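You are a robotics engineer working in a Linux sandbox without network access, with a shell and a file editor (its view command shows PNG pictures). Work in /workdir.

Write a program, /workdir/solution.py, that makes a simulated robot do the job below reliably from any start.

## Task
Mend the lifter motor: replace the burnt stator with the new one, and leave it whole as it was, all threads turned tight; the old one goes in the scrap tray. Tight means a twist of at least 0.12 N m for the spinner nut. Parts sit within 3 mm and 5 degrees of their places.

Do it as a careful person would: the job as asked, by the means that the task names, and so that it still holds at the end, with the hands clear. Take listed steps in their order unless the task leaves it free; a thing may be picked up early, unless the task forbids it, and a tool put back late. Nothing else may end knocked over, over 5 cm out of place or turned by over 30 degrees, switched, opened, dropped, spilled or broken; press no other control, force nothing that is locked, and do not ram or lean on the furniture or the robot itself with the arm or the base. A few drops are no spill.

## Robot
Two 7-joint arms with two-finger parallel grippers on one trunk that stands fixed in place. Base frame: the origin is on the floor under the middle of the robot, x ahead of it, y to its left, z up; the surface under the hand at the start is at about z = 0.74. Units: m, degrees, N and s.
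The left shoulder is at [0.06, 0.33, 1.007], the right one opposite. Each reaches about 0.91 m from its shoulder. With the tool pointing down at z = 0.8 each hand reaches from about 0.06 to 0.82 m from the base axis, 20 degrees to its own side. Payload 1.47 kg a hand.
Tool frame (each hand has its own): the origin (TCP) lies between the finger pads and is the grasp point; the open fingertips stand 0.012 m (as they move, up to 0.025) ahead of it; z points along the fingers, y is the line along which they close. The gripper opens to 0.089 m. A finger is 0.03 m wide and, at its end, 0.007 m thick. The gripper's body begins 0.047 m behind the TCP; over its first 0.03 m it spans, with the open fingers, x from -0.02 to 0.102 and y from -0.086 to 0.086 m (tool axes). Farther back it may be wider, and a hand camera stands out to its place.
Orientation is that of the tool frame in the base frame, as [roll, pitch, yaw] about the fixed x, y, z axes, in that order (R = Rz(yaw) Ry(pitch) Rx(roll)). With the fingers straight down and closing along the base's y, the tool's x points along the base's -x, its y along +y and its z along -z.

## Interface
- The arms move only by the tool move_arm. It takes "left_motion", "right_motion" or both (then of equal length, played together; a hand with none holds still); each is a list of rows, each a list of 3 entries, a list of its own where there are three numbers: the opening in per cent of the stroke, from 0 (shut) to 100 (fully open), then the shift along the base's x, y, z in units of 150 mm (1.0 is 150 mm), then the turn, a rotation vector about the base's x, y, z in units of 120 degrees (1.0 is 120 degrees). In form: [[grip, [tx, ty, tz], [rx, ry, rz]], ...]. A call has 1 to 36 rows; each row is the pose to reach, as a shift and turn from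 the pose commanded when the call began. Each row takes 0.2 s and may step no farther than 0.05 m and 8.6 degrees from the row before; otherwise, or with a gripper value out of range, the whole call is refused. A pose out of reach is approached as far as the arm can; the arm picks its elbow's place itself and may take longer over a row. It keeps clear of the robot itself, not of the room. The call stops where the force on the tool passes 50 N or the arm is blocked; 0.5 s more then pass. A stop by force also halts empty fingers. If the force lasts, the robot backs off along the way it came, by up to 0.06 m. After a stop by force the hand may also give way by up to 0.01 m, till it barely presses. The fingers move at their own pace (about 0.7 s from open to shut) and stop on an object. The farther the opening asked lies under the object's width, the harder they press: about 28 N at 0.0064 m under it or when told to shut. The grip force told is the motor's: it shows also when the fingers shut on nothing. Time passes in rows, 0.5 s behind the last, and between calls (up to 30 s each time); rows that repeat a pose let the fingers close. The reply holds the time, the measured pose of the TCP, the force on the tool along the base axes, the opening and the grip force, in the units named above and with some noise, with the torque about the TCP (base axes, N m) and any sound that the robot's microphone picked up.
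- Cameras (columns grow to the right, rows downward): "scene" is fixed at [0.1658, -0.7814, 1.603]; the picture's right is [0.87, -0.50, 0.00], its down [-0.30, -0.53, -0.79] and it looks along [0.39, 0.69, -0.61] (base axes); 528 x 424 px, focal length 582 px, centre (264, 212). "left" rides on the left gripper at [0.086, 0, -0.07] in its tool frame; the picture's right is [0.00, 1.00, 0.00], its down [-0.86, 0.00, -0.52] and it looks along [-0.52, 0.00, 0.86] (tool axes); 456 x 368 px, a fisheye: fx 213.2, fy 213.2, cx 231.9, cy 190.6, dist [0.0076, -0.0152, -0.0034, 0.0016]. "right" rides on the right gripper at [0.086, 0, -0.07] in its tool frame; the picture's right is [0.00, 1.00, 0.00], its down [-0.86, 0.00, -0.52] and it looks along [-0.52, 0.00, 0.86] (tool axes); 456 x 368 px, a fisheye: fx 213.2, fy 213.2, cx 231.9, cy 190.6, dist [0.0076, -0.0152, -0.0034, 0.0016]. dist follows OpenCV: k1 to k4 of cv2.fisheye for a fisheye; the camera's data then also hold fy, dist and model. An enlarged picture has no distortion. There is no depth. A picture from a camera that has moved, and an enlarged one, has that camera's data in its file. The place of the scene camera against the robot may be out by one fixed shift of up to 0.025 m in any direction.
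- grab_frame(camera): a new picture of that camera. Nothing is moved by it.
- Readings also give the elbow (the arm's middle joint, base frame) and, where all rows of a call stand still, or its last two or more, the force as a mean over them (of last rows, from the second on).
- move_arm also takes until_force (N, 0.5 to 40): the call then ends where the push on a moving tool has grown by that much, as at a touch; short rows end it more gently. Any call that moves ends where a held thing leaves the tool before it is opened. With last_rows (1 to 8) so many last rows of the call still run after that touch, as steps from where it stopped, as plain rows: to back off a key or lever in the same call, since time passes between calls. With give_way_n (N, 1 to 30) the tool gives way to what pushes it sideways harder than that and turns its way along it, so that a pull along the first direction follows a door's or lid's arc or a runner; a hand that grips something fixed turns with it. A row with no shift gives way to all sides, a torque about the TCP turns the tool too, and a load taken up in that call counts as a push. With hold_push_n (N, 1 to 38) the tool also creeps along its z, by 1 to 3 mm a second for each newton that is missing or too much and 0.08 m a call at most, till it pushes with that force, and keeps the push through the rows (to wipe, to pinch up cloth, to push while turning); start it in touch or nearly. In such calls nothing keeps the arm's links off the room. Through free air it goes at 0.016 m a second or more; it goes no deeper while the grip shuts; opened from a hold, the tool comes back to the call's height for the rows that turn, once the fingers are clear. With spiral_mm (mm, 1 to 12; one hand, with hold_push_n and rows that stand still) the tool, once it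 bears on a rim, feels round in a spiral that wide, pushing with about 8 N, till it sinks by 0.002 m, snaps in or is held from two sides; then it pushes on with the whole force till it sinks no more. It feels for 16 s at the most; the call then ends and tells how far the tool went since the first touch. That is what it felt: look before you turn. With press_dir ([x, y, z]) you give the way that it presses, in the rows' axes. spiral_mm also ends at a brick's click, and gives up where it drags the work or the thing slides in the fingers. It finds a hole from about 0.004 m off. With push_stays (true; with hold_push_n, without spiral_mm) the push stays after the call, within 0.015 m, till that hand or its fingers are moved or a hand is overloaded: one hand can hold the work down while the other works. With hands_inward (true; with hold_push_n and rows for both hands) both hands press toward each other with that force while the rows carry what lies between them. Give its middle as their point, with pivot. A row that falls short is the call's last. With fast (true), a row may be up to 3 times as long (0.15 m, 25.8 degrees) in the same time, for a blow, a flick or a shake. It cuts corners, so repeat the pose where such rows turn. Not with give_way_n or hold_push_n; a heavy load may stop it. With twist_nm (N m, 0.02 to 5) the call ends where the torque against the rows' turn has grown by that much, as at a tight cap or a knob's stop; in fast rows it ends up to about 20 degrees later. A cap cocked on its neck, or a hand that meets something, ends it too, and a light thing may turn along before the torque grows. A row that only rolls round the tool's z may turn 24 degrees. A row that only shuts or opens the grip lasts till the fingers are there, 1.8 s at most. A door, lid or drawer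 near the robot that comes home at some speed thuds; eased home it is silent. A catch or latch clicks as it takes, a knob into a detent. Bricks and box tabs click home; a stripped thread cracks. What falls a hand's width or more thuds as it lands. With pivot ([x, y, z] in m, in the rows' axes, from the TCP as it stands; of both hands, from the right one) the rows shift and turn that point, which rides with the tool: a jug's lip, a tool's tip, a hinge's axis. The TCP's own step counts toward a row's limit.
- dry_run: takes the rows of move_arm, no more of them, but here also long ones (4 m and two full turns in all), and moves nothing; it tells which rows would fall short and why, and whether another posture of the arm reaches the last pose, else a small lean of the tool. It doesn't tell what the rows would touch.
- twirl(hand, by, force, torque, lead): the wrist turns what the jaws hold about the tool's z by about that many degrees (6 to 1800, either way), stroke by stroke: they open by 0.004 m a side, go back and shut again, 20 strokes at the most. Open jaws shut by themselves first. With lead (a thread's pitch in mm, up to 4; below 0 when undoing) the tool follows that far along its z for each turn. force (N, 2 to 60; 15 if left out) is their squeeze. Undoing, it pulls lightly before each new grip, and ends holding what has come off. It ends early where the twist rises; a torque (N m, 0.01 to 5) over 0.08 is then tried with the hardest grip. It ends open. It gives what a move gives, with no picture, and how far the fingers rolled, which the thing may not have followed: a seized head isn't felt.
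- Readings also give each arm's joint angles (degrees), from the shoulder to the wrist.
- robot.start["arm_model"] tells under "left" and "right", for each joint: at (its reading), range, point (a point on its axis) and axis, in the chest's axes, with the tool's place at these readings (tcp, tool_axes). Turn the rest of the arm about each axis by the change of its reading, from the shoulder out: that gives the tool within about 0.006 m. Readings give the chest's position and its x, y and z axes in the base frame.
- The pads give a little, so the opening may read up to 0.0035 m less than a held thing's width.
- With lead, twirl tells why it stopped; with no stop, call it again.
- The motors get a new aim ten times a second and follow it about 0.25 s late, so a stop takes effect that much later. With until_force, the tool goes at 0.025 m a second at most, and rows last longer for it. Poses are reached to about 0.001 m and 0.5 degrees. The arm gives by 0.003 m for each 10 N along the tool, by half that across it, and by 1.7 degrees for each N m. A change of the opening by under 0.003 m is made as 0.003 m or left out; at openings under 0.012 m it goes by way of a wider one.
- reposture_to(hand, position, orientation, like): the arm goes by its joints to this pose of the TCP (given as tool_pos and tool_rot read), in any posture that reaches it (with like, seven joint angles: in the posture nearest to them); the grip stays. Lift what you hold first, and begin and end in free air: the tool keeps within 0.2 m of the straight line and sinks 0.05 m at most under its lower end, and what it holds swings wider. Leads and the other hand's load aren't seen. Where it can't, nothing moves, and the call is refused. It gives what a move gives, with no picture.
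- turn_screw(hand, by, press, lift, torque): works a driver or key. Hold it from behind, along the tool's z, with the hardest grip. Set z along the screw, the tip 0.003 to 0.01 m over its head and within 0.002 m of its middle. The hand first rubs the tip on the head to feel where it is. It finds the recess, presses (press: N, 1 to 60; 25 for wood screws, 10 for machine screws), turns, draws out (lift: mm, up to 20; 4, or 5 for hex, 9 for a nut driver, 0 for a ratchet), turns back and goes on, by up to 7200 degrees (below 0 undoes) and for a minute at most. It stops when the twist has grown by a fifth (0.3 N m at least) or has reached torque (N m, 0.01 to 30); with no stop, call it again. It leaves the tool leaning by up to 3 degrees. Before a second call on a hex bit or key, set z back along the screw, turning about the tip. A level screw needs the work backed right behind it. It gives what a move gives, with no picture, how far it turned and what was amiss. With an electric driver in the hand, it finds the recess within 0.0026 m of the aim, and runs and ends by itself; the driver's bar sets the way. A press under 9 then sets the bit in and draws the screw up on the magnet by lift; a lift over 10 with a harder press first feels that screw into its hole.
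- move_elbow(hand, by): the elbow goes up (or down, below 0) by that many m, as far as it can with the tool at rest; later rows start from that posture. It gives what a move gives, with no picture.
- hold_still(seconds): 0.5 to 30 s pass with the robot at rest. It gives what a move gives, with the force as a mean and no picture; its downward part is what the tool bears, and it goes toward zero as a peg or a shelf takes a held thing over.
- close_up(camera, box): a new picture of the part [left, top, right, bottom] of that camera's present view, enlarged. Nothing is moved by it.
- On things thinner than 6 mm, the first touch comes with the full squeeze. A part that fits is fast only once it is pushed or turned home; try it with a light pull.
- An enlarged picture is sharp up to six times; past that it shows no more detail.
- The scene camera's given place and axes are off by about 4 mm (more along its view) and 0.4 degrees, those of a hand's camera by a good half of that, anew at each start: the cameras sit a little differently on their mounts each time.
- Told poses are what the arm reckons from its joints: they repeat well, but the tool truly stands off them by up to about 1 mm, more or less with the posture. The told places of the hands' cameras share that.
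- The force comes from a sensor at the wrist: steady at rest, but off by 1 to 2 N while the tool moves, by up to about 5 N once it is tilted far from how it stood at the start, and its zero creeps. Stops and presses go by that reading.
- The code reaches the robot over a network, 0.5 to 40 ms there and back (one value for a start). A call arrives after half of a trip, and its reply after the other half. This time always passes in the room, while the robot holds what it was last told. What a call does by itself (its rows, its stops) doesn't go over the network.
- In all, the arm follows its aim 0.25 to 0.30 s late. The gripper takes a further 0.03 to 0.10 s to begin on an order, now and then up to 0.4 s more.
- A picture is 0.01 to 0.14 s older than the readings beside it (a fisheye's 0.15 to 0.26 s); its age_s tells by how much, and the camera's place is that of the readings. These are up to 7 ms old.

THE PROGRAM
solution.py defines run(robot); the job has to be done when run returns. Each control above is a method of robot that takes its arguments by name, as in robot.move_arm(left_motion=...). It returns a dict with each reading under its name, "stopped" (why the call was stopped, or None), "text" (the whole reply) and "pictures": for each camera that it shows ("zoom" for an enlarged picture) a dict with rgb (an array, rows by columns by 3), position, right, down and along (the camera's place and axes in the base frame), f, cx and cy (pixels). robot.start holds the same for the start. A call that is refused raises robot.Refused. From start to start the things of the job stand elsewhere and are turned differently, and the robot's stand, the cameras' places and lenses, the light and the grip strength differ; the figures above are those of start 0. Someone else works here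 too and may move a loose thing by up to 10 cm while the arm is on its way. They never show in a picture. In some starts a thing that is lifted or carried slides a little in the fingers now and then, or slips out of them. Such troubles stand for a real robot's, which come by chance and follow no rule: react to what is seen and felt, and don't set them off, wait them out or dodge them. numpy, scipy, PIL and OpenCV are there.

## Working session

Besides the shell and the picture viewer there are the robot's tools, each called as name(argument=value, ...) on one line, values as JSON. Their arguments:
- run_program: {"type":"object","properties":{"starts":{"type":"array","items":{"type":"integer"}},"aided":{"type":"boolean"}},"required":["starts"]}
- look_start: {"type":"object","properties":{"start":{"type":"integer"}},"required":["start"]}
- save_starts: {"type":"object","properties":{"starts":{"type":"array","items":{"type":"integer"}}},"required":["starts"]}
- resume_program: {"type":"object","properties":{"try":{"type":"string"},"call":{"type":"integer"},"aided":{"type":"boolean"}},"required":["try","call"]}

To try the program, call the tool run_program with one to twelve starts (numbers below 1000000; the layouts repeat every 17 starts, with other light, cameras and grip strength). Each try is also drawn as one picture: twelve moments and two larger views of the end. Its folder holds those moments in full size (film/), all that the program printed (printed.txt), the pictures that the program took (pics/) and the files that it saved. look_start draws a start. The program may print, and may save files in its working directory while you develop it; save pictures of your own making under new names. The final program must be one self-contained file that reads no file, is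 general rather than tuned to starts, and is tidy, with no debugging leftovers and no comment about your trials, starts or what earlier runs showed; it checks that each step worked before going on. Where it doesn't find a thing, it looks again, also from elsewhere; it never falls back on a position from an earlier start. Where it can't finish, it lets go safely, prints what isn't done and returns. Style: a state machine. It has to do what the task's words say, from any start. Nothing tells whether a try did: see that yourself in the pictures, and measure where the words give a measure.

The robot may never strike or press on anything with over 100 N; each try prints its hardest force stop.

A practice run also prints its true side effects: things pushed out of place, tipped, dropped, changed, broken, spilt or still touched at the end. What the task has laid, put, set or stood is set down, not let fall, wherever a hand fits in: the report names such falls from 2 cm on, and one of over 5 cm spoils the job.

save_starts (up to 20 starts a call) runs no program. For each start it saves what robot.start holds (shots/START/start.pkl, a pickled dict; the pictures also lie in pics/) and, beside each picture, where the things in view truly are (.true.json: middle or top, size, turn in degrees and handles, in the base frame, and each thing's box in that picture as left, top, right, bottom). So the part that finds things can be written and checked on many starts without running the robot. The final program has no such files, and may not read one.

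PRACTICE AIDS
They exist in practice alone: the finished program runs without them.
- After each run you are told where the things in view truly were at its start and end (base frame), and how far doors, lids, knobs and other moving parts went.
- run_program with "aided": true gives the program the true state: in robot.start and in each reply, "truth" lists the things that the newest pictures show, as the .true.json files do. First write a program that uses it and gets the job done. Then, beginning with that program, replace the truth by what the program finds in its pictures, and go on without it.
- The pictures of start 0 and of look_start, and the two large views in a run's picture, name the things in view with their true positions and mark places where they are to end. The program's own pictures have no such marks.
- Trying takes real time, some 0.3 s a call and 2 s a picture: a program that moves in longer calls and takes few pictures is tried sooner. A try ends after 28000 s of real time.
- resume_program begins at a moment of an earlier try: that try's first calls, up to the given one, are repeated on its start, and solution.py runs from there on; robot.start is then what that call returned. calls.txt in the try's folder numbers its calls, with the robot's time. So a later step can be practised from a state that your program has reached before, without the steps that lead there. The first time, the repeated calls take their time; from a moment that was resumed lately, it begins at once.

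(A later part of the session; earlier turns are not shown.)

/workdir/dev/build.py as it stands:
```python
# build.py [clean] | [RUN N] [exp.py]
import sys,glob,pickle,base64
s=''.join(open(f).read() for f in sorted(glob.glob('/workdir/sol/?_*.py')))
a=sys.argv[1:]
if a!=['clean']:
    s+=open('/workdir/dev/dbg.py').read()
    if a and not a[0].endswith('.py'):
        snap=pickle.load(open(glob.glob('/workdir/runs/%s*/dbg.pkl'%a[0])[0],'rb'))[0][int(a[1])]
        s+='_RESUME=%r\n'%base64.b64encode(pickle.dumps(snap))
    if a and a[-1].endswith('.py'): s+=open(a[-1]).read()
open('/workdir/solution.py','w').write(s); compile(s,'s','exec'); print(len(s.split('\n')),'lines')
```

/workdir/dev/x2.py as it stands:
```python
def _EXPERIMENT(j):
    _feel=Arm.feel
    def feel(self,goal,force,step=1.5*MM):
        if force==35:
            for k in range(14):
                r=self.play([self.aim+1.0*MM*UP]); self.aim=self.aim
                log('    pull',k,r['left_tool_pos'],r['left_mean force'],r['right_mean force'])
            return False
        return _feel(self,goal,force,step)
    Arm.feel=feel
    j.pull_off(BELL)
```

```bash
cd /workdir && cat sol/f_work.py
```

```text
# ----------------------------------------------------------------------------- the worker

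# A part in a hand; pose is in the tool's frame.
Hold = namedtuple("Hold", "arm part pose")

SEARCH_POINTS = np.array([(0, 0, 0), (0, -0.17, 0), (0, 0.17, 0), (-0.17, 0, 0), (0, -0.32, 0),
                          (0, 0.32, 0), (-0.17, -0.25, 0), (-0.17, 0.25, 0)])
WORK_AREA = Pose((0.66, 0.05, 0.75))


def variants(part, pose, tilts=(0,)):
    """Guesses at a part's pose, tilted and turned about its middle."""
    middle = pose.raised(part.height / 2).pos
    return [Pose(middle, turn(tilt * toward(way)) @ pose.rot @ turn(yaw * UP)).raised(-part.height / 2)
            for tilt in tilts for way in (np.arange(0.0, 360.0, 40.0) if tilt else [0.0])
            for yaw in ((0, -20, 20) if part is BELL else (0,))]


class Worker:
    """Looks for parts, takes them up and lays them down."""

    def __init__(self, robot):
        self.rig = Rig(robot)
        self.arms = [Arm(self.rig, side) for side in ("left", "right")]
        self.bench = Bench()
        self.hold = None
        self.helper = None
        self.tare = 0.0

    # --- moving

    def nearest(self, point):
        return min(self.arms, key=lambda arm: norm(point - arm.shoulder))

    def above(self, pose):
        return self.bench.above(pose) if self.bench.motor else pose

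    def travel(self, arm, goal):
        """Take a hand over everything to above goal, once the other one is out of the way."""
        for other in self.arms:
            if other not in (arm, self.helper) and goal is not arm.home:
                self.travel(other, other.home)
        arm.move(self.above(arm.aim))
        arm.move(self.above(goal))

    def lower(self, arm, goal):
        """Come down to goal, where nothing should be."""
        if arm.feel(goal, 6, step=4 * MM):
            raise Trouble(f"the {arm.side} hand was stopped on its way down")

    # --- looking

    def overlook(self, point, arm=None):
        """A wide view of the table about a point, and the arm that took it."""
        arm = arm or self.nearest(point)
        heading = arm.outward(point)
        vantage = Pose(point - 0.13 * toward(heading) + 0.23 * UP, tool_rot(heading, 25))
        while arm.slack(vantage) < 0.02:
            vantage += -0.01 * toward(heading)
        arm.opening = STROKE
        self.travel(arm, vantage)
        return arm, arm.look(point, 0.45)

    def balance_colours(self, arm):
        """Take the camera's colour cast from the grey board."""
        board = self.bench.board()
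        _, view = self.overlook(board.pos, arm)
        grid = itertools.product(*np.linspace(-0.9 * BOARD_HALF, 0.9 * BOARD_HALF, 15).T, [0.0])
        arm.balance = arm.balance * view.balance(board(list(grid)))

    def sight(self, arm, part, guesses, radius, support=0.55):
        """Measure a part that lies within radius of one of the guesses; None if it is not there."""
        middle = guesses[0].raised(part.height / 2).pos
        size = part.length if part is TRAY else np.hypot(part.width, part.height)
        view = arm.look(middle, size + 2 * radius + 0.01)
        spread = np.array([0.003, 0.003, 0.004, 6, 6, 8 if part in (BELL, TRAY) else 0])
        free = match(part.outline, view, guesses, radius, spread)
        level = free.pose.raised(part.height / 2).upright().raised(-part.height / 2)
        flat = refine(part.outline, [view], level, spread * [1, 1, 1, 0, 0, 1])
        pose, found = flat if flat.support > free.support - 0.08 else free
        if found < support:
            return None
        if part in (NEW, BURNT):
            return teeth(view, pose)
        return self.blades(arm, pose) if part is PROPELLER else pose

    def blades(self, arm, hub):
        """The propeller's pose, turned by the least angle that puts its tips on its x axis."""
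        middle = hub.raised(PROPELLER.height / 2).pos
        tips = bearing(arm.look(middle, 0.24), PROPELLER.colour, middle, (0.07, 0.097), 180)
        return Pose(hub.pos, turn(wrap(tips - hub.yaw, 180) * UP) @ hub.rot)

    def candidates(self, view, part):
        """Rough poses of what may be the part, leaving out the pictures on the leaflet."""
        board = self.bench.board()
        found = patches(view, part, board.pos[2] + min(part.height / 2, 0.012))
        return [Pose([*pose.pos[:2], board.pos[2]], pose.rot) for pose in found
                if board.inverse()(pose.pos)[0] < BOARD_HALF[0] + 0.015]

    def find(self, part):
        """Search the table for a loose part."""
        for point in self.bench.board()(SEARCH_POINTS):
            arm, view = self.overlook(point)
            for rough in self.candidates(view, part)[:4]:
                pose = self.sight(arm, part, variants(part, rough, (0, 18, 36)), 0.016)
                if pose:
                    self.bench.loose[part] = pose
                    return
        raise Trouble(f"the {part.name} is nowhere to be seen")

    def review(self, needed=()):
        """Look the board over, and search anew for what is no longer where it was."""
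        bench = self.bench
        _, view = self.overlook(bench.board().pos)
        for part, pose in list(bench.loose.items()):
            middle = pose.raised(part.height / 2).pos
            if all(norm((rough.pos - middle)[:2]) > 0.015 for rough in patches(view, part, middle[2])):
                with suppress(Trouble):
                    self.find(part)
        for part in needed:
            if part not in bench.mounted and part not in bench.loose:
                self.find(part)

    def find_motor(self):
        """Search for the bell; the board under it and the boom's dark end give the motor's yaw."""
        for point in WORK_AREA(SEARCH_POINTS):
            arm, view = self.overlook(point)
            for rough in patches(view, BELL, point[2] + 0.045)[:3]:
                guesses = variants(BELL, Pose(rough.pos - 0.015 * UP))
                bell = self.sight(arm, BELL, guesses, 0.02, support=0.3)
                if bell is None:
                    continue
                seat = bell.raised(-BELL.seat).pos
                _, view = self.overlook(seat + BOARD_TOP * UP)
                guesses = [Pose(seat, turn(yaw * UP)) for yaw in range(0, 180, 6)]
                board = match(BOARD_OUTLINE, view, guesses, 0.008, np.array([0.003] * 3 + [0, 0, 8]))
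                if board.support > 0.25:
                    ends = [Pose(seat, turn(flip * UP) @ board.pose.rot) for flip in (0, 180)]
                    dark = ring(0.008, 0.0)[None] + 0.125 * Y
                    self.bench.motor = max(ends, key=lambda end: view.shows(BURNT.colour, end(dark)).sum())
                    return
        raise Trouble("the motor is nowhere to be seen")

    def measure_motor(self, arm):
        """Measure the motor's axis by the best mark that it now shows."""
        bench = self.bench
        part = next((part for part in (BELL, NEW, BURNT) if part in bench.mounted), None)
        outline, guesses = POST_OUTLINE, [bench.motor]
        if part:
            outline, guesses = part.outline, variants(part, bench.seat(part))
        view = arm.look(bench.motor.pos + 0.015 * UP, 0.075)
        spread = np.array([0.003, 0.003, 0.003, 1, 1, 8 if part is BELL else 0])
        pose, support = match(outline, view, guesses, 0.012, spread)
        if support < 0.3:
            raise Trouble("the motor is not where it was")
        bench.motor = Pose(pose.raised(-part.seat if part else 0.0).pos, bench.motor.rot)
        if part:
            bench.yaws[part] = (pose if part is BELL else teeth(view, pose)).yaw - bench.motor.yaw

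    def measure_nut(self, arm):
        """Measure how far the nut stands over its seat."""
        seat = self.bench.motor.raised(NUT.seat)
        view = arm.look(seat.raised(0.015).pos, 0.06)
        spread = np.array([0.0002, 0.0002, 0.003, 0, 0, 0])
        pose, support = max((refine(NUT.outline, [view], seat.raised(height), spread)
                             for height in np.arange(0, 10, 1.5) * MM), key=lambda fit: fit.support)
        if support < 0.5:
            self.bench.forget(NUT)
            raise Trouble("the nut is not on the shaft")
        self.bench.slackness = pose.pos[2] - seat.pos[2]

    def measure(self, arm, part):
        """Measure a part that the hand is about to take, or to lay something in."""
        bench = self.bench
        expected = bench.pose(part)
        if part in bench.mounted:
            self.measure_motor(arm)
            if part is PROPELLER:
                bench.yaws[part] = self.blades(arm, bench.seat(part)).yaw - bench.motor.yaw
            if part is NUT:
                self.measure_nut(arm)
            return bench.seat(part)
        pose = self.sight(arm, part, variants(part, expected), 0.012)
        if pose is None:
            bench.forget(part)
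            raise Trouble(f"the {part.name} is no longer where it was")
        bench.loose[part] = pose
        return pose

    def measure_hold(self):
        """Measure how the part sits in the fingers, where it may have slid."""
        self.check_hold()
        arm, part, pose = self.hold
        middle = pose.raised(part.height / 2).pos
        view = arm.look(arm.pose(middle), np.hypot(part.width, part.height) + 0.02)
        guesses = [view.tool @ Pose(middle, turn(pitch * Y) @ pose.rot).raised(-part.height / 2)
                   for pitch in (0, -10, 10)]
        firm, slid = np.array([(0.002, 0.0003, 0, 0, 0, 0), (0.003, 0.001, 0.002, 0, 6, 0)])
        fit = refine(part.outline, [view], guesses[0], firm, view.tool.rot)
        other = match(part.outline, view, guesses, 0.006, slid, view.tool.rot)
        if other.support > fit.support + 0.1:
            fit = other
        if fit.support < 0.35:
            raise Trouble(f"the {part.name} sits badly in the fingers")
        self.hold = Hold(arm, part, view.tool.inverse() @ fit.pose)

    # --- handling

    def aim_at(self, part, plan):
        """Measure a part; tells the tool pose for the planned grip, if that still holds good."""
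        tool = self.measure(plan.arm, part) @ plan.grip
        if self.bench.room(part, tool) < 0.5 * MM or norm(turn_of(tool.rot @ plan.arm.aim.rot.T)) > 20:
            raise Trouble(f"the {part.name} lies otherwise than it seemed")
        return tool

    def reach(self, part, plan):
        """Bring the open fingers to both sides of a part."""
        arm = plan.arm
        tool = self.bench.pose(part) @ plan.grip
        arm.opening = part.width + FINGER_PLAY
        self.travel(arm, tool + 0.035 * UP)
        self.tare = arm.load
        tool = self.aim_at(part, plan)
        way = unit(UP - tool.rot[2, 1] * tool.rot[:, 1])
        arm.move(tool + way * (arm.aim.pos[2] - tool.pos[2]) / way[2])
        if part in self.bench.loose:
            self.lower(arm, tool + 0.03 * way)
            tool = self.aim_at(part, plan)
            arm.move(tool + 0.03 * way)
        if arm.feel(tool, 4, step=2.5 * MM) and (arm.pose.pos - tool.pos) @ way > 2.5 * MM:
            raise Trouble(f"the fingers did not get down beside the {part.name}")

    def grasp(self, arm, part):
        """Shut the fingers on a part."""
        pose = self.bench.pose(part)
        arm.grip(0.0)
        if not arm.holds(part.width):
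            raise Trouble(f"the fingers did not get hold of the {part.name}")
        return Hold(arm, part, arm.aim.inverse() @ pose)

    def lift(self, hold):
        """Lift a gripped part clear of where it was."""
        arm, part, _ = hold
        start = arm.aim
        if part in self.bench.mounted:
            stopped = arm.feel(self.above(start), 8, step=4 * MM)
            if arm.holds(part.width) and (stopped or arm.load - self.tare > 1.2):
                arm.feel(start + -0.01 * UP, 4)
                raise Trouble(f"the motor came up with the {part.name}")
        self.bench.forget(part)
        self.hold = hold
        self.check_hold()
        arm.move(self.above(arm.aim))
        self.measure_hold()

    def choose(self, part, arms, styles):
        plan = self.bench.plan(part, arms, styles)
        if plan is None:
            raise Trouble(f"no hand has room to take the {part.name}")
        return plan

    def take(self, part, plan):
        self.reach(part, plan)
        self.lift(self.grasp(plan.arm, part))

    def check_hold(self):
        arm, part, _ = self.hold
        if not arm.holds(part.width):
            self.hold = None
            raise Trouble(f"the {part.name} slipped out of the fingers")

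    def tool_for(self, target):
        """The tool pose that has the held part at target."""
        return target @ self.hold.pose.inverse()

    def stand_back(self, target, back, aside):
        """Hover off target, so that the camera sees it past the held part."""
        arm, tool = self.hold.arm, self.tool_for(target)
        side = tool.rot[:, 1] * np.sign(tool.rot[:, 1] @ (arm.shoulder - tool.pos))
        self.travel(arm, tool + (aside * side - back * toward(heading_of(tool.rot))))

    def release(self):
        """Open the fingers and lift them; tells where the part was left."""
        arm, part, pose = self.hold
        left = arm.pose @ pose
        arm.grip(part.width + FINGER_PLAY)
        self.hold = None
        return left

    def set_down(self, target):
        """Lower the held part until it is felt to stand on something, and let it go."""
        arm, part, _ = self.hold
        self.travel(arm, self.tool_for(target))
        self.lower(arm, self.tool_for(target) + 0.022 * UP)
        self.measure_hold()
        touched = arm.feel(self.tool_for(target) + -0.01 * UP, 3)
        self.check_hold()
        if not touched or arm.pose.pos[2] > self.tool_for(target).pos[2] + 0.007:
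            raise Trouble(f"the {part.name} did not come down where it should")
        self.bench.loose[part] = self.release()
        arm.move(self.above(arm.aim))

    def park(self):
        """Lay the held part on a free place of the board."""
        arm, part, pose = self.hold
        spots = self.bench.spots(part, self.nearest(self.bench.motor.pos))
        for batch in np.array_split(np.array(spots[::2], object), len(spots) // 12 + 1):
            options = [self.bench.best_turn(arm, part, pose, spot) for spot in batch]
            cost, target = min(options, key=lambda option: option[0], default=(np.inf, None))
            if np.isfinite(cost):
                return self.set_down(target)
        raise Trouble(f"there is no room to lay the {part.name} down")
```

```bash
cd /workdir && cat sol/g_job.py; cat dev/dbg.py; cat dev/lg.sh; cat dev/off.py; cat dev/ed.py
```

```text
# ----------------------------------------------------------------------------- the job

class State(Enum):
    SURVEY = "find the motor, the new stator and the tray"
    UNSCREW = "unscrew the {}"
    LIFT_OFF = "lift off the {}"
    PULL_OFF = "pull off the {}"
    SCRAP = "lay the {} in the scrap tray"
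    FIT = "fit the {}"
    SNAP = "snap the {} home"
    TIGHTEN = "tighten the {}"
    INSPECT = "inspect the motor"
    DONE = "done"


ATTEMPTS = 6
BELL_TOP = 0.0178
THREAD_PITCH = 0.001
THREAD_LENGTH = 0.006
TIGHTENING_TORQUE = 0.2
NUDGES = MM * np.array([(0, 0, 0), (1.2, 0, 0), (-1.2, 0, 0), (0, 1.2, 0), (0, -1.2, 0),
                        (2.4, 0, 0), (-2.4, 0, 0)])


class Job(Worker):
    """The state machine. What is known of the bench decides which state comes next."""

    def __init__(self, robot):
        super().__init__(robot)
        self.done = set()
        self.handlers = {State.SURVEY: self.survey, State.UNSCREW: self.unscrew,
                         State.LIFT_OFF: self.lift_off, State.PULL_OFF: self.pull_off,
                         State.SCRAP: self.scrap, State.FIT: self.fit, State.SNAP: self.snap,
                         State.TIGHTEN: self.tighten, State.INSPECT: self.inspect}

    def due(self):
        """The next state, and the part that it is about."""
        mounted = self.bench.mounted
        if State.SURVEY not in self.done:
            return State.SURVEY, TRAY
        if BURNT in mounted[:-1]:
            return {NUT: State.UNSCREW, BELL: State.PULL_OFF}.get(mounted[-1], State.LIFT_OFF), mounted[-1]
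        if State.SCRAP not in self.done:
            return State.SCRAP, BURNT
        if BELL in mounted and State.SNAP not in self.done:
            return State.SNAP, BELL
        if len(mounted) < len(NEW_BUILD):
            return State.FIT, NEW_BUILD[len(mounted)]
        return next((state for state in (State.TIGHTEN, State.INSPECT) if state not in self.done),
                    State.DONE), NUT

    def run(self):
        setbacks = Counter()
        state, part = self.due()
        while state is not State.DONE and setbacks[state, part] < ATTEMPTS:
            try:
                self.handlers[state](part)
            except Trouble as trouble:
                print(f"Setback while trying to {state.value.format(part.name)}: {trouble}.")
                setbacks[state, part] += 1
                self.recover()
            state, part = self.due()
        for arm in self.arms:
            with suppress(Trouble):
                self.travel(arm, arm.home)
        if state is State.DONE:
            print("The motor is mended, and the burnt stator lies in the scrap tray.")
        else:
            print(f"Not done: could not {state.value.format(part.name)}, nor do what follows.")

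    def recover(self):
        """Free the hands: lift them clear, and lay down what is still held."""
        with suppress(Trouble):
            if self.hold:
                self.check_hold()
        for arm in sorted(self.arms, key=lambda arm: arm is self.helper):
            with suppress(Trouble):
                if not (self.hold and self.hold.arm is arm) and arm.opening < arm.gap - 3 * MM:
                    arm.grip(arm.gap + FINGER_PLAY)
                arm.move(self.above(arm.aim))
        self.helper = None
        for _ in range(3):
            if self.hold:
                with suppress(Trouble):
                    self.park()

    # --- the states

    def survey(self, _):
        for arm in self.arms:
            self.travel(arm, arm.home)
            arm.calibrate()
        self.find_motor()
        for arm in sorted(self.arms, key=lambda arm: arm is self.nearest(self.bench.motor.pos)):
            self.balance_colours(arm)
        self.travel(arm, self.bench.seat(NUT) @ grip_on(NUT, arm.outward(self.bench.motor.pos), 0))
        self.bench.yaws[PROPELLER] = 90.0
        self.measure(arm, PROPELLER)
        self.review(needed=[TRAY, NEW])
        self.done.add(State.SURVEY)

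    def unscrew(self, nut):
        """Twirling with lead pulls at the nut, which can lift the boom: that is for the last turn."""
        bench = self.bench
        self.review()
        for _ in range(5):
            plan = self.choose(nut, self.arms, CENTRED)
            self.reach(nut, plan)
            arm, turns = plan.arm, (THREAD_LENGTH - bench.slackness) / THREAD_PITCH
            if turns > 1.6:
                arm.twirl(by=-360 * min(turns - 0.7, 3), force=30, torque=0.6)
                continue
            arm.twirl(by=-900, force=30, lead=-THREAD_PITCH / MM)
            if arm.holds(nut.width):
                arm.grip(0.0)
                self.lift(Hold(arm, nut, plan.grip.inverse()))
                return self.park()
        raise Trouble("it does not come off its thread")

    def lift_off(self, part):
        self.review()
        by_blade = BY_THE_BLADE if part is PROPELLER else []
        self.take(part, self.choose(part, self.arms, ANY_STYLE + by_blade))
        self.park()

    def pull_off(self, bell):
        """The bell is snapped on and the boom lies loose, so the other hand holds the boom down."""
        self.review()
        bench = self.bench
        helper = self.nearest(bench.motor(Y))
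        puller = next(arm for arm in self.arms if arm is not helper)
        rot = turn(-30 * bench.motor.rot[:, 0]) @ tool_rot(bench.board().yaw)
        press = Pose((0, 0.072, -0.002), bench.motor.rot.T @ rot).raised(-fingertip(0.0))
        helper.opening = STROKE
        self.travel(helper, bench.motor @ press)
        self.measure_motor(helper)
        helper.grip(0.0)
        helper.move(self.above(bench.motor @ press))
        self.lower(helper, bench.motor @ press + 0.008 * UP)
        if not helper.feel(bench.motor @ press + -0.006 * UP, 4):
            raise Trouble("the boom is not felt")
        helper.play([helper.aim + -0.009 * UP])
        self.helper = helper
        plan = self.choose(bell, [puller], [(45, 0.0)])
        self.reach(bell, plan)
        hold = self.grasp(puller, bell)
        puller.feel(puller.aim + 0.016 * UP, 35, step=0.8 * MM)
        if "pop" not in self.rig.heard:
            raise Trouble("it does not come off")
        self.lift(hold)
        self.helper = None
        helper.move(helper.aim + 0.06 * (UP + 0.6 * bench.motor.rot[:, 1]))
        self.park()

    def scrap(self, stator):
        bench = self.bench
        self.review(needed=[TRAY, stator])
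        plan = bench.plan(stator, self.arms, ANY_STYLE, bench.loose[TRAY].raised(TRAY_FLOOR))
        if plan is None:
            return self.lift_off(stator)
        self.take(stator, plan)
        self.stand_back(bench.loose[TRAY].raised(TRAY_FLOOR) @ Pose((0, 0, 0), turn(plan.turn * UP)), 0.05, 0.0)
        floor = self.measure(plan.arm, TRAY).raised(TRAY_FLOOR)
        cost, target = bench.best_turn(*self.hold, floor)
        if not np.isfinite(cost):
            raise Trouble("the hand has no room in the tray")
        self.set_down(target)
        bench.forget(stator)
        self.done.add(State.SCRAP)

    def fit(self, part):
        bench = self.bench
        self.review(needed=[part])
        if part is NEW:
            bench.yaws[NEW] = bench.yaws[BURNT]
        bench.slackness = THREAD_LENGTH
        period = {NUT: 15, NEW: 30}.get(part, 360)
        plan = bench.plan(part, self.arms, CENTRED if part is NUT else ANY_STYLE, bench.seat(part), period)
        if plan is None:
            return self.lift_off(part)
        self.take(part, plan)
        arm = plan.arm
        bench.yaws[part] += plan.turn
        self.stand_back(bench.seat(part), 0.02, 0.04)
        self.measure_motor(arm)
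        self.slide_on()
        if part is NUT:
            self.start_thread()
        self.release()
        bench.mounted.append(part)
        arm.move(self.above(arm.aim))

    def slide_on(self):
        """Lower the held part over the post or shaft, feeling round if it lands on the top."""
        bench = self.bench
        arm, part, _ = self.hold
        seat = bench.seat(part)
        entry = bench.top() - seat.pos[2]
        arm.move(self.above(self.tool_for(seat)))
        self.measure_hold()
        tool = self.tool_for(seat)
        ahead = turn(heading_of(tool.rot) * UP)
        for nudge in NUDGES @ ahead.T:
            arm.move(tool + nudge + (entry + 0.003) * UP)
            arm.feel(tool + nudge + -0.012 * UP, 7, step=1.2 * MM)
            self.check_hold()
            if arm.pose.pos[2] - tool.pos[2] < 0.004:
                return
            arm.move(Pose([*arm.aim.pos[:2], tool.pos[2] + entry + 0.003], tool.rot))
        raise Trouble("it does not slide on")

    def snap(self, bell):
        """The bell would slip in a grip, so the fingertips push on it, astride its collar."""
        bench = self.bench
        arm = self.nearest(bench.motor.pos)
        arm.opening = 0.023
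        push = Pose(BELL_TOP * UP, tool_rot(arm.outward(bench.motor.pos))).raised(-fingertip(arm.opening))
        self.travel(arm, push + bench.seat(bell).pos + 0.04 * UP)
        push += self.measure(arm, bell).pos
        arm.move(push + 0.035 * UP)
        if not arm.feel(push + -0.012 * UP, 4, step=2.5 * MM) or arm.pose.pos[2] > push.pos[2] + 0.005:
            raise Trouble("the fingertips do not come down on it")
        for force in (26, 36):
            arm.press(force)
            if "snap" in self.rig.heard.rpartition("pop")[2]:
                return self.done.add(State.SNAP)
        raise Trouble("no snap is heard")

    def start_thread(self):
        arm = self.hold.arm
        arm.twirl(by=720, force=30, lead=THREAD_PITCH / MM)

    def tighten(self, nut):
        for _ in range(5):
            plan = self.choose(nut, self.arms, CENTRED)
            self.reach(nut, plan)
            reply = plan.arm.twirl(by=1080, force=30, lead=THREAD_PITCH / MM, torque=TIGHTENING_TORQUE)
            if "torque asked for" in (reply["stopped"] or ""):
                return self.done.add(State.TIGHTEN)
        raise Trouble("the twist does not rise")

    def inspect(self, nut):
        """The nut is tight; see that it is also down on the washer, and the tray still filled."""
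        plan = self.choose(nut, self.arms, CENTRED)
        self.travel(plan.arm, self.bench.seat(nut) @ plan.grip + 0.035 * UP)
        self.measure(plan.arm, nut)
        if self.bench.slackness > 2 * MM:
            self.done.remove(State.TIGHTEN)
            self.unscrew(nut)
            raise Trouble("the nut stuck fast above its seat")
        self.done.add(State.INSPECT)


def run(robot):
    Job(robot).run()


# ---- DEV ONLY
import pickle as _pk, base64 as _b64, sys as _sys, traceback as _tb, builtins as _bi
np.set_printoptions(precision=4,suppress=True,linewidth=200)
_log=open('log.txt','w'); _N=[0]; _T={}; _FITS=[]; _SNAP={}
def log(*a): _log.write(' '.join(map(str,a))+'\n'); _log.flush()
def print(*a): log('PRINT',*a); _bi.print(*a)
_PARTS={p.name:p for p in OLD_BUILD+[NEW,TRAY]}
_TN={'spinner nut':'spinner nut','washer':'propeller washer','propeller':'lifter propeller','bell':'motor bell','burnt stator':'burnt stator','new stator':'new stator','scrap tray':'scrap tray'}
_ON={id(p.outline):p.name for p in _PARTS.values()}; _ON[id(POST_OUTLINE)]='post'; _ON[id(BOARD_OUTLINE)]='board'
_call=Rig.call
def _c(self,control,**kw):
    _N[0]+=1
    try: rep=_call(self,control,**kw)
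    except Trouble as e: log(_N[0],'REFUSED',e); raise
    t=rep.get('truth')
    for o in (t['things'] if isinstance(t,dict) else t or []):
        if 'centre' in o: _T[o['name']]=o
    if control=='close_up': _c.pic=rep['pictures']['zoom']; return rep
    h=kw.get('hand') or ('left' if 'left_motion' in kw else 'right')
    if h+'_tool_pos' in rep:
        extra=[l[:150] for l in rep['text'].split('\n') if not l.startswith(('left','right','chest','time','stopped'))]
        f=_sys._getframe(1); names=[]
        while f and len(names)<3:
            if f.f_code.co_name not in('<module>','play','<genexpr>','_h','run'): names.append(f.f_code.co_name)
            f=f.f_back
        log(' ',_N[0],'<'.join(names),h[0].upper(),len(kw.get(h+'_motion',[])),rep[h+'_tool_pos'],rep[h+'_tool_rot'],'J7',rep[h+'_joint angles'][6],'F',rep.get(h+'_mean force',rep[h+'_wrist_force']),'g',rep[h+'_finger_gap'],{k:v for k,v in kw.items() if 'motion' not in k and k!='hand'} or '',('STOP '+rep['stopped'][:(60 if 'as much as was asked' in rep['stopped'] else 300)]) if rep['stopped'] else '',extra or '')
    return rep
Rig.call=_c
_match=match
def match(outline,view,guesses,*a,**k):
    fit=_match(outline,view,guesses,*a,**k); nm=_ON.get(id(outline),'finger'); p=fit.pose; s=''
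    if nm in _PARTS and _TN[nm] in _T:
        o=_T[_TN[nm]]; s='err %s true tilt %s yaw %s'%(np.round((p.raised(_PARTS[nm].height/2).pos-o['centre'])/MM,1),o['tilt'],o['yaw'])
    log(' ',_N[0],'FIT',_sys._getframe(1).f_code.co_name,nm,'%.2f'%fit.support,p.pos,'tilt %.1f yaw %.1f'%(p.tilt,p.yaw),'moved',np.round((p.pos-guesses[0].pos)/MM,1),s)
    im=np.clip(view.rgb[:,:,::-1],0,255).astype(np.uint8).copy()
    for u,w in view.project(outline.trace(p,view)[0]):
        if abs(u)<2000 and abs(w)<2000: cv2.circle(im,(int(round(u)),int(round(w))),1,(0,255,0),-1)
    cv2.putText(im,'%d %s %.2f'%(_N[0],nm,fit.support),(3,18),0,0.65,(0,255,255),2); cv2.imwrite('fit_%03d.jpg'%_N[0],im)
    _FITS.append(dict(pic=dict(_c.pic,rgb=cv2.imencode('.png',np.asarray(_c.pic['rgb']))[1]),guess=(guesses[0].pos,guesses[0].rot),n=_N[0],name=nm,eye=view.eye,tool=(view.tool.pos,view.tool.rot),pose=(p.pos,p.rot),truth=dict(_T),by=_sys._getframe(1).f_code.co_name))
    return fit
def _dump(j):
    b=j.bench; P=lambda p:(p.pos,p.rot)
    return dict(motor=b.motor and P(b.motor),mounted=[p.name for p in b.mounted],loose={p.name:P(v) for p,v in b.loose.items()},yaws={p.name:v for p,v in b.yaws.items()},done=[s.name for s in j.done],
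        arms=[dict(mount=P(a.mount),told=a.told_mounts,balance=a.balance,opening=a.opening,aim=P(a.aim),lens={k:(v if k!='rgb' else np.zeros(v.shape[:2]+(0,))) for k,v in a.lens.items()}) for a in j.arms],
        start={k:j.rig.robot.start[k] for k in('arm_model','chest position','chest axes')},n=_N[0],slack=b.slackness)
def run(robot):
    S=_pk.loads(_b64.b64decode(_RESUME)) if _RESUME else None
    if S:
        robot.start.update(S['start']); robot.start['pictures']={s:a['lens'] for s,a in zip(('left','right'),S['arms'])}; _N[0]=S['n']
    j=Job(robot)
    if S:
        b=j.bench; b.motor=Pose(*S['motor']); b.mounted=[_PARTS[n] for n in S['mounted']]; b.loose={_PARTS[n]:Pose(*v) for n,v in S['loose'].items()}
        b.yaws={_PARTS[n]:v for n,v in S['yaws'].items()}; b.slackness=S['slack']; j.done={State[n] for n in S['done']}
        for a,d in zip(j.arms,S['arms']): a.mount=Pose(*d['mount']); a.told_mounts=d['told']; a.opening=d['opening']; a.balance=d.get('balance',a.balance); a.aim=Pose(*d['aim'])
    def wrapped(state,fn):
        def _h(part):
            _SNAP[_N[0]]=_dump(j); log('STATE',_N[0],state.name,part.name,'t',j.rig.readings['time'])
            return fn(part)
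        return _h
    j.handlers={s:wrapped(s,f) for s,f in j.handlers.items()}
    _mn=j.measure_nut
    def mn(arm): _mn(arm); log('  NUT slack %.1f true'%(j.bench.slackness/MM),_T.get('spinner nut',{}).get('foot_top_z'))
    j.measure_nut=mn
    _mh=j.measure_hold
    def mh():
        a=j.hold.pose; _mh(); b=j.hold.pose; log('  HOLD',j.hold.part.name,'shift',np.round((b.pos-a.pos)/MM,1),'turn %.1f'%angle_between(a.axis,b.axis))
    j.measure_hold=mh
    _fd=j.find
    def fd(part):
        a=j.bench.loose.get(part); _fd(part); b=j.bench.loose[part]; log('  FOUND',part.name,b.pos,'tilt %.0f'%b.tilt,'was',a and np.round((a.pos-b.pos)/MM))
    j.find=fd
    _plan=Bench.plan
    def plan(self,part,*a,**k):
        p=_plan(self,part,*a,**k); log('  PLAN',part.name,p and (round(p.cost,1),p.arm.side,'head',round(heading_of((self.pose(part)@p.grip).rot)),'lean',round(angle_between(p.grip.axis,-UP)),'off',round(p.grip.inverse().pos[0]*1000),'turn',p.turn)); return p
    Bench.plan=plan
    try: _EXPERIMENT(j) if _EXPERIMENT else j.run()
    except BaseException: print(_tb.format_exc()[-1500:])
    log('END',_N[0],j.rig.readings['time'])
    _pk.dump((_SNAP,_FITS),open('dbg.pkl','wb'))
_RESUME=None; _EXPERIMENT=None
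#!/bin/bash
# lg.sh RUN [from] [to] [pattern to drop]
f=$(ls -d /workdir/runs/$1* | head -1)/log.txt
awk -v a=${2:-0} -v b=${3:-99999} '{ if ($1+0>0) n=$1+0; else if ($1=="STATE") n=$2+0; if (n>=a && n<=b) print }' $f | grep -v -E "${4:-move<travel}" | sed -e 's/np.float64//g; s/STOP stopped in row \([0-9]*\) ([a-z]* hand): the force on the tool changed.*\(\[.*\]\)$/TOUCH\1 \2/; s/STOP stopped in row \([0-9]*\) ([a-z]* hand): the force on the tool changed.*/TOUCH\1/; s/until_force/uf/; s/true tilt/tt/; s/  */ /g' | cut -c1-${W:-210}
import glob,pickle,json,cv2,numpy as np
exec(''.join(open(f).read() for f in sorted(glob.glob('/workdir/sol/?_*.py'))))
np.set_printoptions(precision=4,suppress=True,linewidth=200)
def load(run):
    """fits of a run dir, each with its view"""
    d=run if '/' in run else glob.glob('/workdir/runs/%s*'%run)[0]
    snap,fits=pickle.load(open(d+'/dbg.pkl','rb'))
    if fits and 'pic' not in fits[0]:
        calls=[int(l.split()[0]) for l in open(d+'/calls.txt') if 'close_up' in l]
        pics=dict(zip(calls,sorted(glob.glob(d+'/pics/*zoom.png'))))
    for f in fits:
        if 'pic' in f: p=dict(f['pic']); p['rgb']=cv2.imdecode(p['rgb'],1)
        else:
            p=json.load(open(pics[f['n']][:-3]+'json')); p['rgb']=cv2.imread(pics[f['n']])[:,:,::-1]
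        f['view']=View(p,f['eye'],Pose(*f['tool'])); f['P']=Pose(*f['pose']); f['run']=d.split('/')[-1]
    return fits
def draw(view,outline,pose,txt=''):
    im=np.clip(view.rgb[:,:,::-1],0,255).astype(np.uint8).copy()
    for u,w in view.project(outline.trace(pose,view)[0]):
        if abs(u)<2000 and abs(w)<2000: cv2.circle(im,(int(round(u)),int(round(w))),1,(0,255,0),-1)
    cv2.putText(im,txt,(3,18),0,0.6,(0,255,255),2); return im
import sys; sys.path.insert(0,'/workdir/dev'); from mont import mont
def pic(run,n):
    d=glob.glob('/workdir/runs/%s'%run)[0]
    calls=[int(l.split()[0]) for l in open(d+'/calls.txt') if 'close_up' in l]
    f=dict(zip(calls,sorted(glob.glob(d+'/pics/*zoom.png'))))[min(c for c in calls if c>=n)]
    p=json.load(open(f[:-3]+'json')); p['rgb']=cv2.imread(f)[:,:,::-1]
    return View(p,np.array(p['position']),None)
def sub(f,a,b):
    f=[g for g in __import__('glob').glob('/workdir/sol/%s_*.py'%f)][0] if len(f)==1 else f
    s=open(f).read(); assert s.count(a)==1,(f,a,s.count(a)); open(f,'w').write(s.replace(a,b))
```

```bash
cd /workdir && grep STATE runs/020_start14/log.txt; python dev/build.py 020_start14 82 dev/x2.py
```

```text
STATE 0 SURVEY scrap tray t 0.0
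STATE 20 UNSCREW spinner nut t 23.3
STATE 50 LIFT_OFF washer t 213.9
STATE 64 LIFT_OFF propeller t 243.8
STATE 82 PULL_OFF bell t 274.4
STATE 104 PULL_OFF bell t 315.4
STATE 137 SCRAP burnt stator t 379.6
STATE 159 FIT new stator t 414.6
STATE 185 FIT bell t 448.0
STATE 215 FIT propeller t 488.9
STATE 245 FIT washer t 527.4
STATE 276 FIT spinner nut t 575.0
STATE 295 TIGHTEN spinner nut t 642.1
STATE 309 INSPECT spinner nut t 764.2
1461 lines
```

resume_program(try="020_start14", call=82, aided=true)

```text
start 14: the program ran to its end; ended at 344 s after 39 calls; force stops 0; side effects: none; picture: runs/021_start14/film.png
truly, at the start (base frame, m): new stator middle [0.777, 0.205, 0.761], turned -26.0 degrees; lifter propeller middle [0.69, 0.18, 0.808], turned -90.0 degrees; propeller washer middle [0.69, 0.18, 0.816], turned -90.0 degrees; motor bell middle [0.69, 0.18, 0.804], turned -90.0 degrees; spinner nut middle [0.69, 0.18, 0.832], turned -90.0 degrees; scrap tray top [0.703, 0.013, 0.758], turned 84.0 degrees; motor boom middle [0.69, 0.246, 0.774], turned -90.0 degrees; motor repair board middle [0.69, 0.18, 0.755], turned -90.0 degrees; scrap tray middle [0.703, 0.013, 0.766], turned 84.0 degrees
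truly, at the end (base frame, m): new stator middle [0.777, 0.205, 0.761], turned -26.0 degrees; lifter propeller middle [0.65, 0.231, 0.759], turned -89.0 degrees; propeller washer middle [0.62, 0.32, 0.757], turned -75.0 degrees; motor bell middle [0.6, 0.01, 0.777], turned -105.0 degrees; spinner nut middle [0.631, 0.1, 0.766], turned 9.0 degrees; burnt stator middle [0.69, 0.18, 0.785], turned -90.0 degrees; scrap tray top [0.703, 0.013, 0.758], turned 84.0 degrees; scrap tray middle [0.703, 0.013, 0.766], turned 84.0 degrees; motor repair board middle [0.69, 0.18, 0.755], turned -90.0 degrees; motor boom middle [0.69, 0.245, 0.774], turned -90.0 degrees; motor repair leaflet middle [0.958, 0.122, 0.873], turned -86.0 degrees; orange crew t-shirt middle [0.448, -0.4, 0.77], its own corners (two of the hem, then the upper outer ends) [[0.371, -0.379, 0.742], [0.437, -0.429, 0.745], [0.436, -0.486, 0.741], [0.393, -0.311, 0.741]], the middle of its top edge [0.547, -0.425, 0.749], 18% lying open
```

```bash
cd /workdir && W=220 dev/lg.sh 021_start14 0 999
```

```text
 86 FIT measure_motor bell 0.85 [0.6899 0.1798 0.7802] tilt 0.1 yaw -0.0 moved [-0.4 -0.4 -0.2] err [-0.1 -0.2 -0.8] tt 0 yaw -90.0
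 87 grip<pull_off<_EXPERIMENT L 4 [0.69, 0.2647, 0.8696] [150.0, 0.1, 0.1] J7 -23.7 F [-0.34, 1.93, -0.46] g 0.0 
 88 move<pull_off<_EXPERIMENT L 4 [0.69, 0.2647, 0.8696] [150.0, 0.1, 0.1] J7 -23.7 F [-0.35, 1.92, -0.46] g 0.0 
 89 feel<feel<lower L 20 [0.6899, 0.264, 0.804] [150.0, 0.1, 0.1] J7 -27.7 F [-0.24, 1.85, -0.4] g 0.0 {'uf': 6} 
 90 feel<feel<pull_off L 13 [0.6903, 0.2644, 0.7946] [150.0, 0.1, 0.1] J7 -28.2 F [-0.5, 1.9, 0.3] g 0.0 {'uf': 4} TOUCH10
 91 pull_off<_EXPERIMENT<_run_code L 4 [0.6912, 0.2648, 0.7941] [149.9, -0.2, 0.1] J7 -28.5 F [-5.82, 3.57, 12.51] g 0.0 
 PLAN bell ((65.2), 'right', 'head', 45, 'lean', 45, 'off', -17, 'turn', (0.0))
 93 FIT measure_motor bell 1.00 [0.6903 0.1796 0.7806] tilt 0.2 yaw 0.2 moved [ 0.5 -0.2 0.4] err [ 0.3 -0.3 0.6] tt 0 yaw -90.0
 94 move<reach<pull_off R 4 [0.684, 0.1733, 0.8696] [179.8, -45.1, 45.4] J7 5.4 F [0.33, -0.21, 0.13] g 0.052 
 95 feel<feel<reach R 26 [0.6849, 0.1736, 0.8133] [179.8, -45.1, 45.4] J7 5.9 F [0.57, 0.07, 0.06] g 0.052 {'uf': 4} 
 96 grip<grasp<pull_off R 4 [0.6845, 0.1738, 0.8135] [179.6, -45.4, 45.8] J7 5.6 F [0.68, 0.33, 1.28] g 0.042 
 97 feel<pull_off<_EXPERIMENT R 4 [0.6845, 0.1738, 0.8135] [179.6, -45.4, 45.8] J7 5.6 F [2.22, 0.6, 0.76] g 0.042 
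 pull 0 [0.6915, 0.2648, 0.794] [-4.82, 2.76, 13.11] [2.22, 0.6, 0.76]
 98 feel<pull_off<_EXPERIMENT R 4 [0.6845, 0.1738, 0.8135] [179.6, -45.3, 45.8] J7 5.6 F [2.8, 0.9, -0.73] g 0.042 
 pull 1 [0.6916, 0.2648, 0.794] [-4.91, 2.73, 13.17] [2.8, 0.9, -0.73]
 99 feel<pull_off<_EXPERIMENT R 4 [0.6845, 0.1738, 0.8135] [179.6, -45.2, 45.8] J7 5.6 F [3.4, 1.39, -1.72] g 0.042 
 pull 2 [0.6916, 0.2648, 0.794] [-4.97, 2.77, 13.26] [3.4, 1.39, -1.72]
 100 feel<pull_off<_EXPERIMENT R 4 [0.6845, 0.1739, 0.8136] [179.6, -45.1, 45.9] J7 5.5 F [3.97, 1.98, -2.68] g 0.042 
 pull 3 [0.6916, 0.2648, 0.7941] [-5.06, 2.75, 13.35] [3.97, 1.98, -2.68]
 101 feel<pull_off<_EXPERIMENT R 4 [0.6846, 0.1739, 0.8136] [179.6, -45.0, 45.8] J7 5.5 F [4.38, 2.63, -3.61] g 0.042 
 pull 4 [0.6916, 0.2647, 0.7941] [-5.1, 2.75, 13.39] [4.38, 2.63, -3.61]
 102 feel<pull_off<_EXPERIMENT R 4 [0.6845, 0.1738, 0.8136] [179.6, -45.0, 45.8] J7 5.5 F [4.84, 3.05, -4.53] g 0.042 
 pull 5 [0.6916, 0.2647, 0.7941] [-5.26, 2.78, 13.46] [4.84, 3.05, -4.53]
 103 feel<pull_off<_EXPERIMENT R 4 [0.684, 0.1737, 0.8137] [179.6, -44.9, 45.7] J7 5.6 F [4.92, 3.31, -5.45] g 0.042 
 pull 6 [0.6915, 0.2646, 0.7941] [-5.52, 2.8, 13.62] [4.92, 3.31, -5.45]
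 104 feel<pull_off<_EXPERIMENT R 4 [0.6841, 0.1737, 0.8137] [179.6, -44.7, 45.7] J7 5.5 F [2.89, 2.01, -5.62] g 0.042 
 pull 7 [0.6915, 0.2646, 0.7941] [-5.5, 2.8, 13.6] [2.89, 2.01, -5.62]
 105 feel<pull_off<_EXPERIMENT R 4 [0.6841, 0.1737, 0.8138] [179.7, -44.6, 45.7] J7 5.4 F [3.42, 2.52, -6.64] g 0.042 
 pull 8 [0.6915, 0.2646, 0.7942] [-5.6, 2.78, 13.74] [3.42, 2.52, -6.64]
 106 feel<pull_off<_EXPERIMENT R 4 [0.6841, 0.1737, 0.8138] [179.7, -44.5, 45.6] J7 5.4 F [3.92, 2.99, -7.6] g 0.042 
 pull 9 [0.6915, 0.2646, 0.7942] [-5.66, 2.75, 13.86] [3.92, 2.99, -7.6]
 107 feel<pull_off<_EXPERIMENT R 4 [0.6849, 0.174, 0.824] [179.9, -45.1, 45.5] J7 5.4 F [0.09, -0.21, -0.54] g 0.042 ['heard: pop']
 pull 10 [0.6916, 0.2647, 0.794] [-4.67, 2.87, 13.02] [0.09, -0.21, -0.54]
 108 feel<pull_off<_EXPERIMENT R 4 [0.6844, 0.174, 0.825] [179.9, -45.2, 45.6] J7 5.4 F [0.21, -0.28, -0.46] g 0.042 
 pull 11 [0.6916, 0.2647, 0.794] [-4.64, 2.86, 12.99] [0.21, -0.28, -0.46]
 109 feel<pull_off<_EXPERIMENT R 4 [0.6842, 0.1739, 0.8261] [179.9, -45.1, 45.6] J7 5.4 F [0.48, -0.23, -0.48] g 0.042 
 pull 12 [0.6916, 0.2647, 0.794] [-4.62, 2.86, 12.98] [0.48, -0.23, -0.48]
 110 feel<pull_off<_EXPERIMENT R 4 [0.6842, 0.1739, 0.8261] [179.9, -45.2, 45.6] J7 5.4 F [0.6, -0.16, -0.46] g 0.042 
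 pull 13 [0.6917, 0.2647, 0.794] [-4.61, 2.82, 12.96] [0.6, -0.16, -0.46]
 111 feel<feel<lift R 14 [0.6846, 0.1737, 0.8696] [179.9, -45.2, 45.6] J7 4.6 F [0.43, -0.39, -0.92] g 0.042 {'uf': 8} 
 112 FIT measure_hold bell 0.94 [0.6907 0.1797 0.8364] tilt 0.1 yaw 0.5 moved [ 0.2 0.3 -0.4] err [-0.3 -0.3 0.4] tt 0 yaw -90.0
 HOLD bell shift [ 0.6 -0. 0. ] turn 0.0
 113 move<pull_off<_EXPERIMENT L 5 [0.6897, 0.2998, 0.8454] [150.0, 0.1, 0.1] J7 -27.2 F [-0.56, 1.72, -0.23] g 0.0 
 114 move<pull_off<_EXPERIMENT L 4 [0.691, 0.301, 0.8541] [149.8, -0.3, 0.1] J7 -27.1 F [-0.4, 1.85, -0.27] g 0.0 
 117 feel<feel<lower R 11 [0.5925, 0.0049, 0.8075] [-179.9, -45.0, 30.1] J7 17.9 F [0.59, -0.39, -0.63] g 0.042 {'uf': 6} 
 118 FIT measure_hold bell 0.94 [0.6 0.0092 0.7745] tilt 0.1 yaw -14.8 moved [ 0.1 0.1 -0.9] err [0. 0.1 0.5] tt 0 yaw -105.0
 HOLD bell shift [ 0.2 -0.1 0. ] turn 0.0
 119 feel<feel<set_down R 25 [0.5929, 0.0052, 0.7873] [-179.9, -45.1, 30.2] J7 17.7 F [0.5, 0.0, 0.2] g 0.042 {'uf': 3} STOP stopped in row 17 (right hand): the force on the tool change 
 120 grip<release<set_down R 4 [0.5929, 0.0052, 0.7873] [-179.9, -45.1, 30.2] J7 17.7 F [0.33, -0.17, -0.12] g 0.0524 
 121 move<set_down<park R 5 [0.5929, 0.0047, 0.8443] [-179.9, -45.1, 30.2] J7 17.2 F [0.39, -0.5, -0.01] g 0.0524 
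END 121 344.4
```

```bash
cd /workdir && python dev/build.py
```

```text
1449 lines
```

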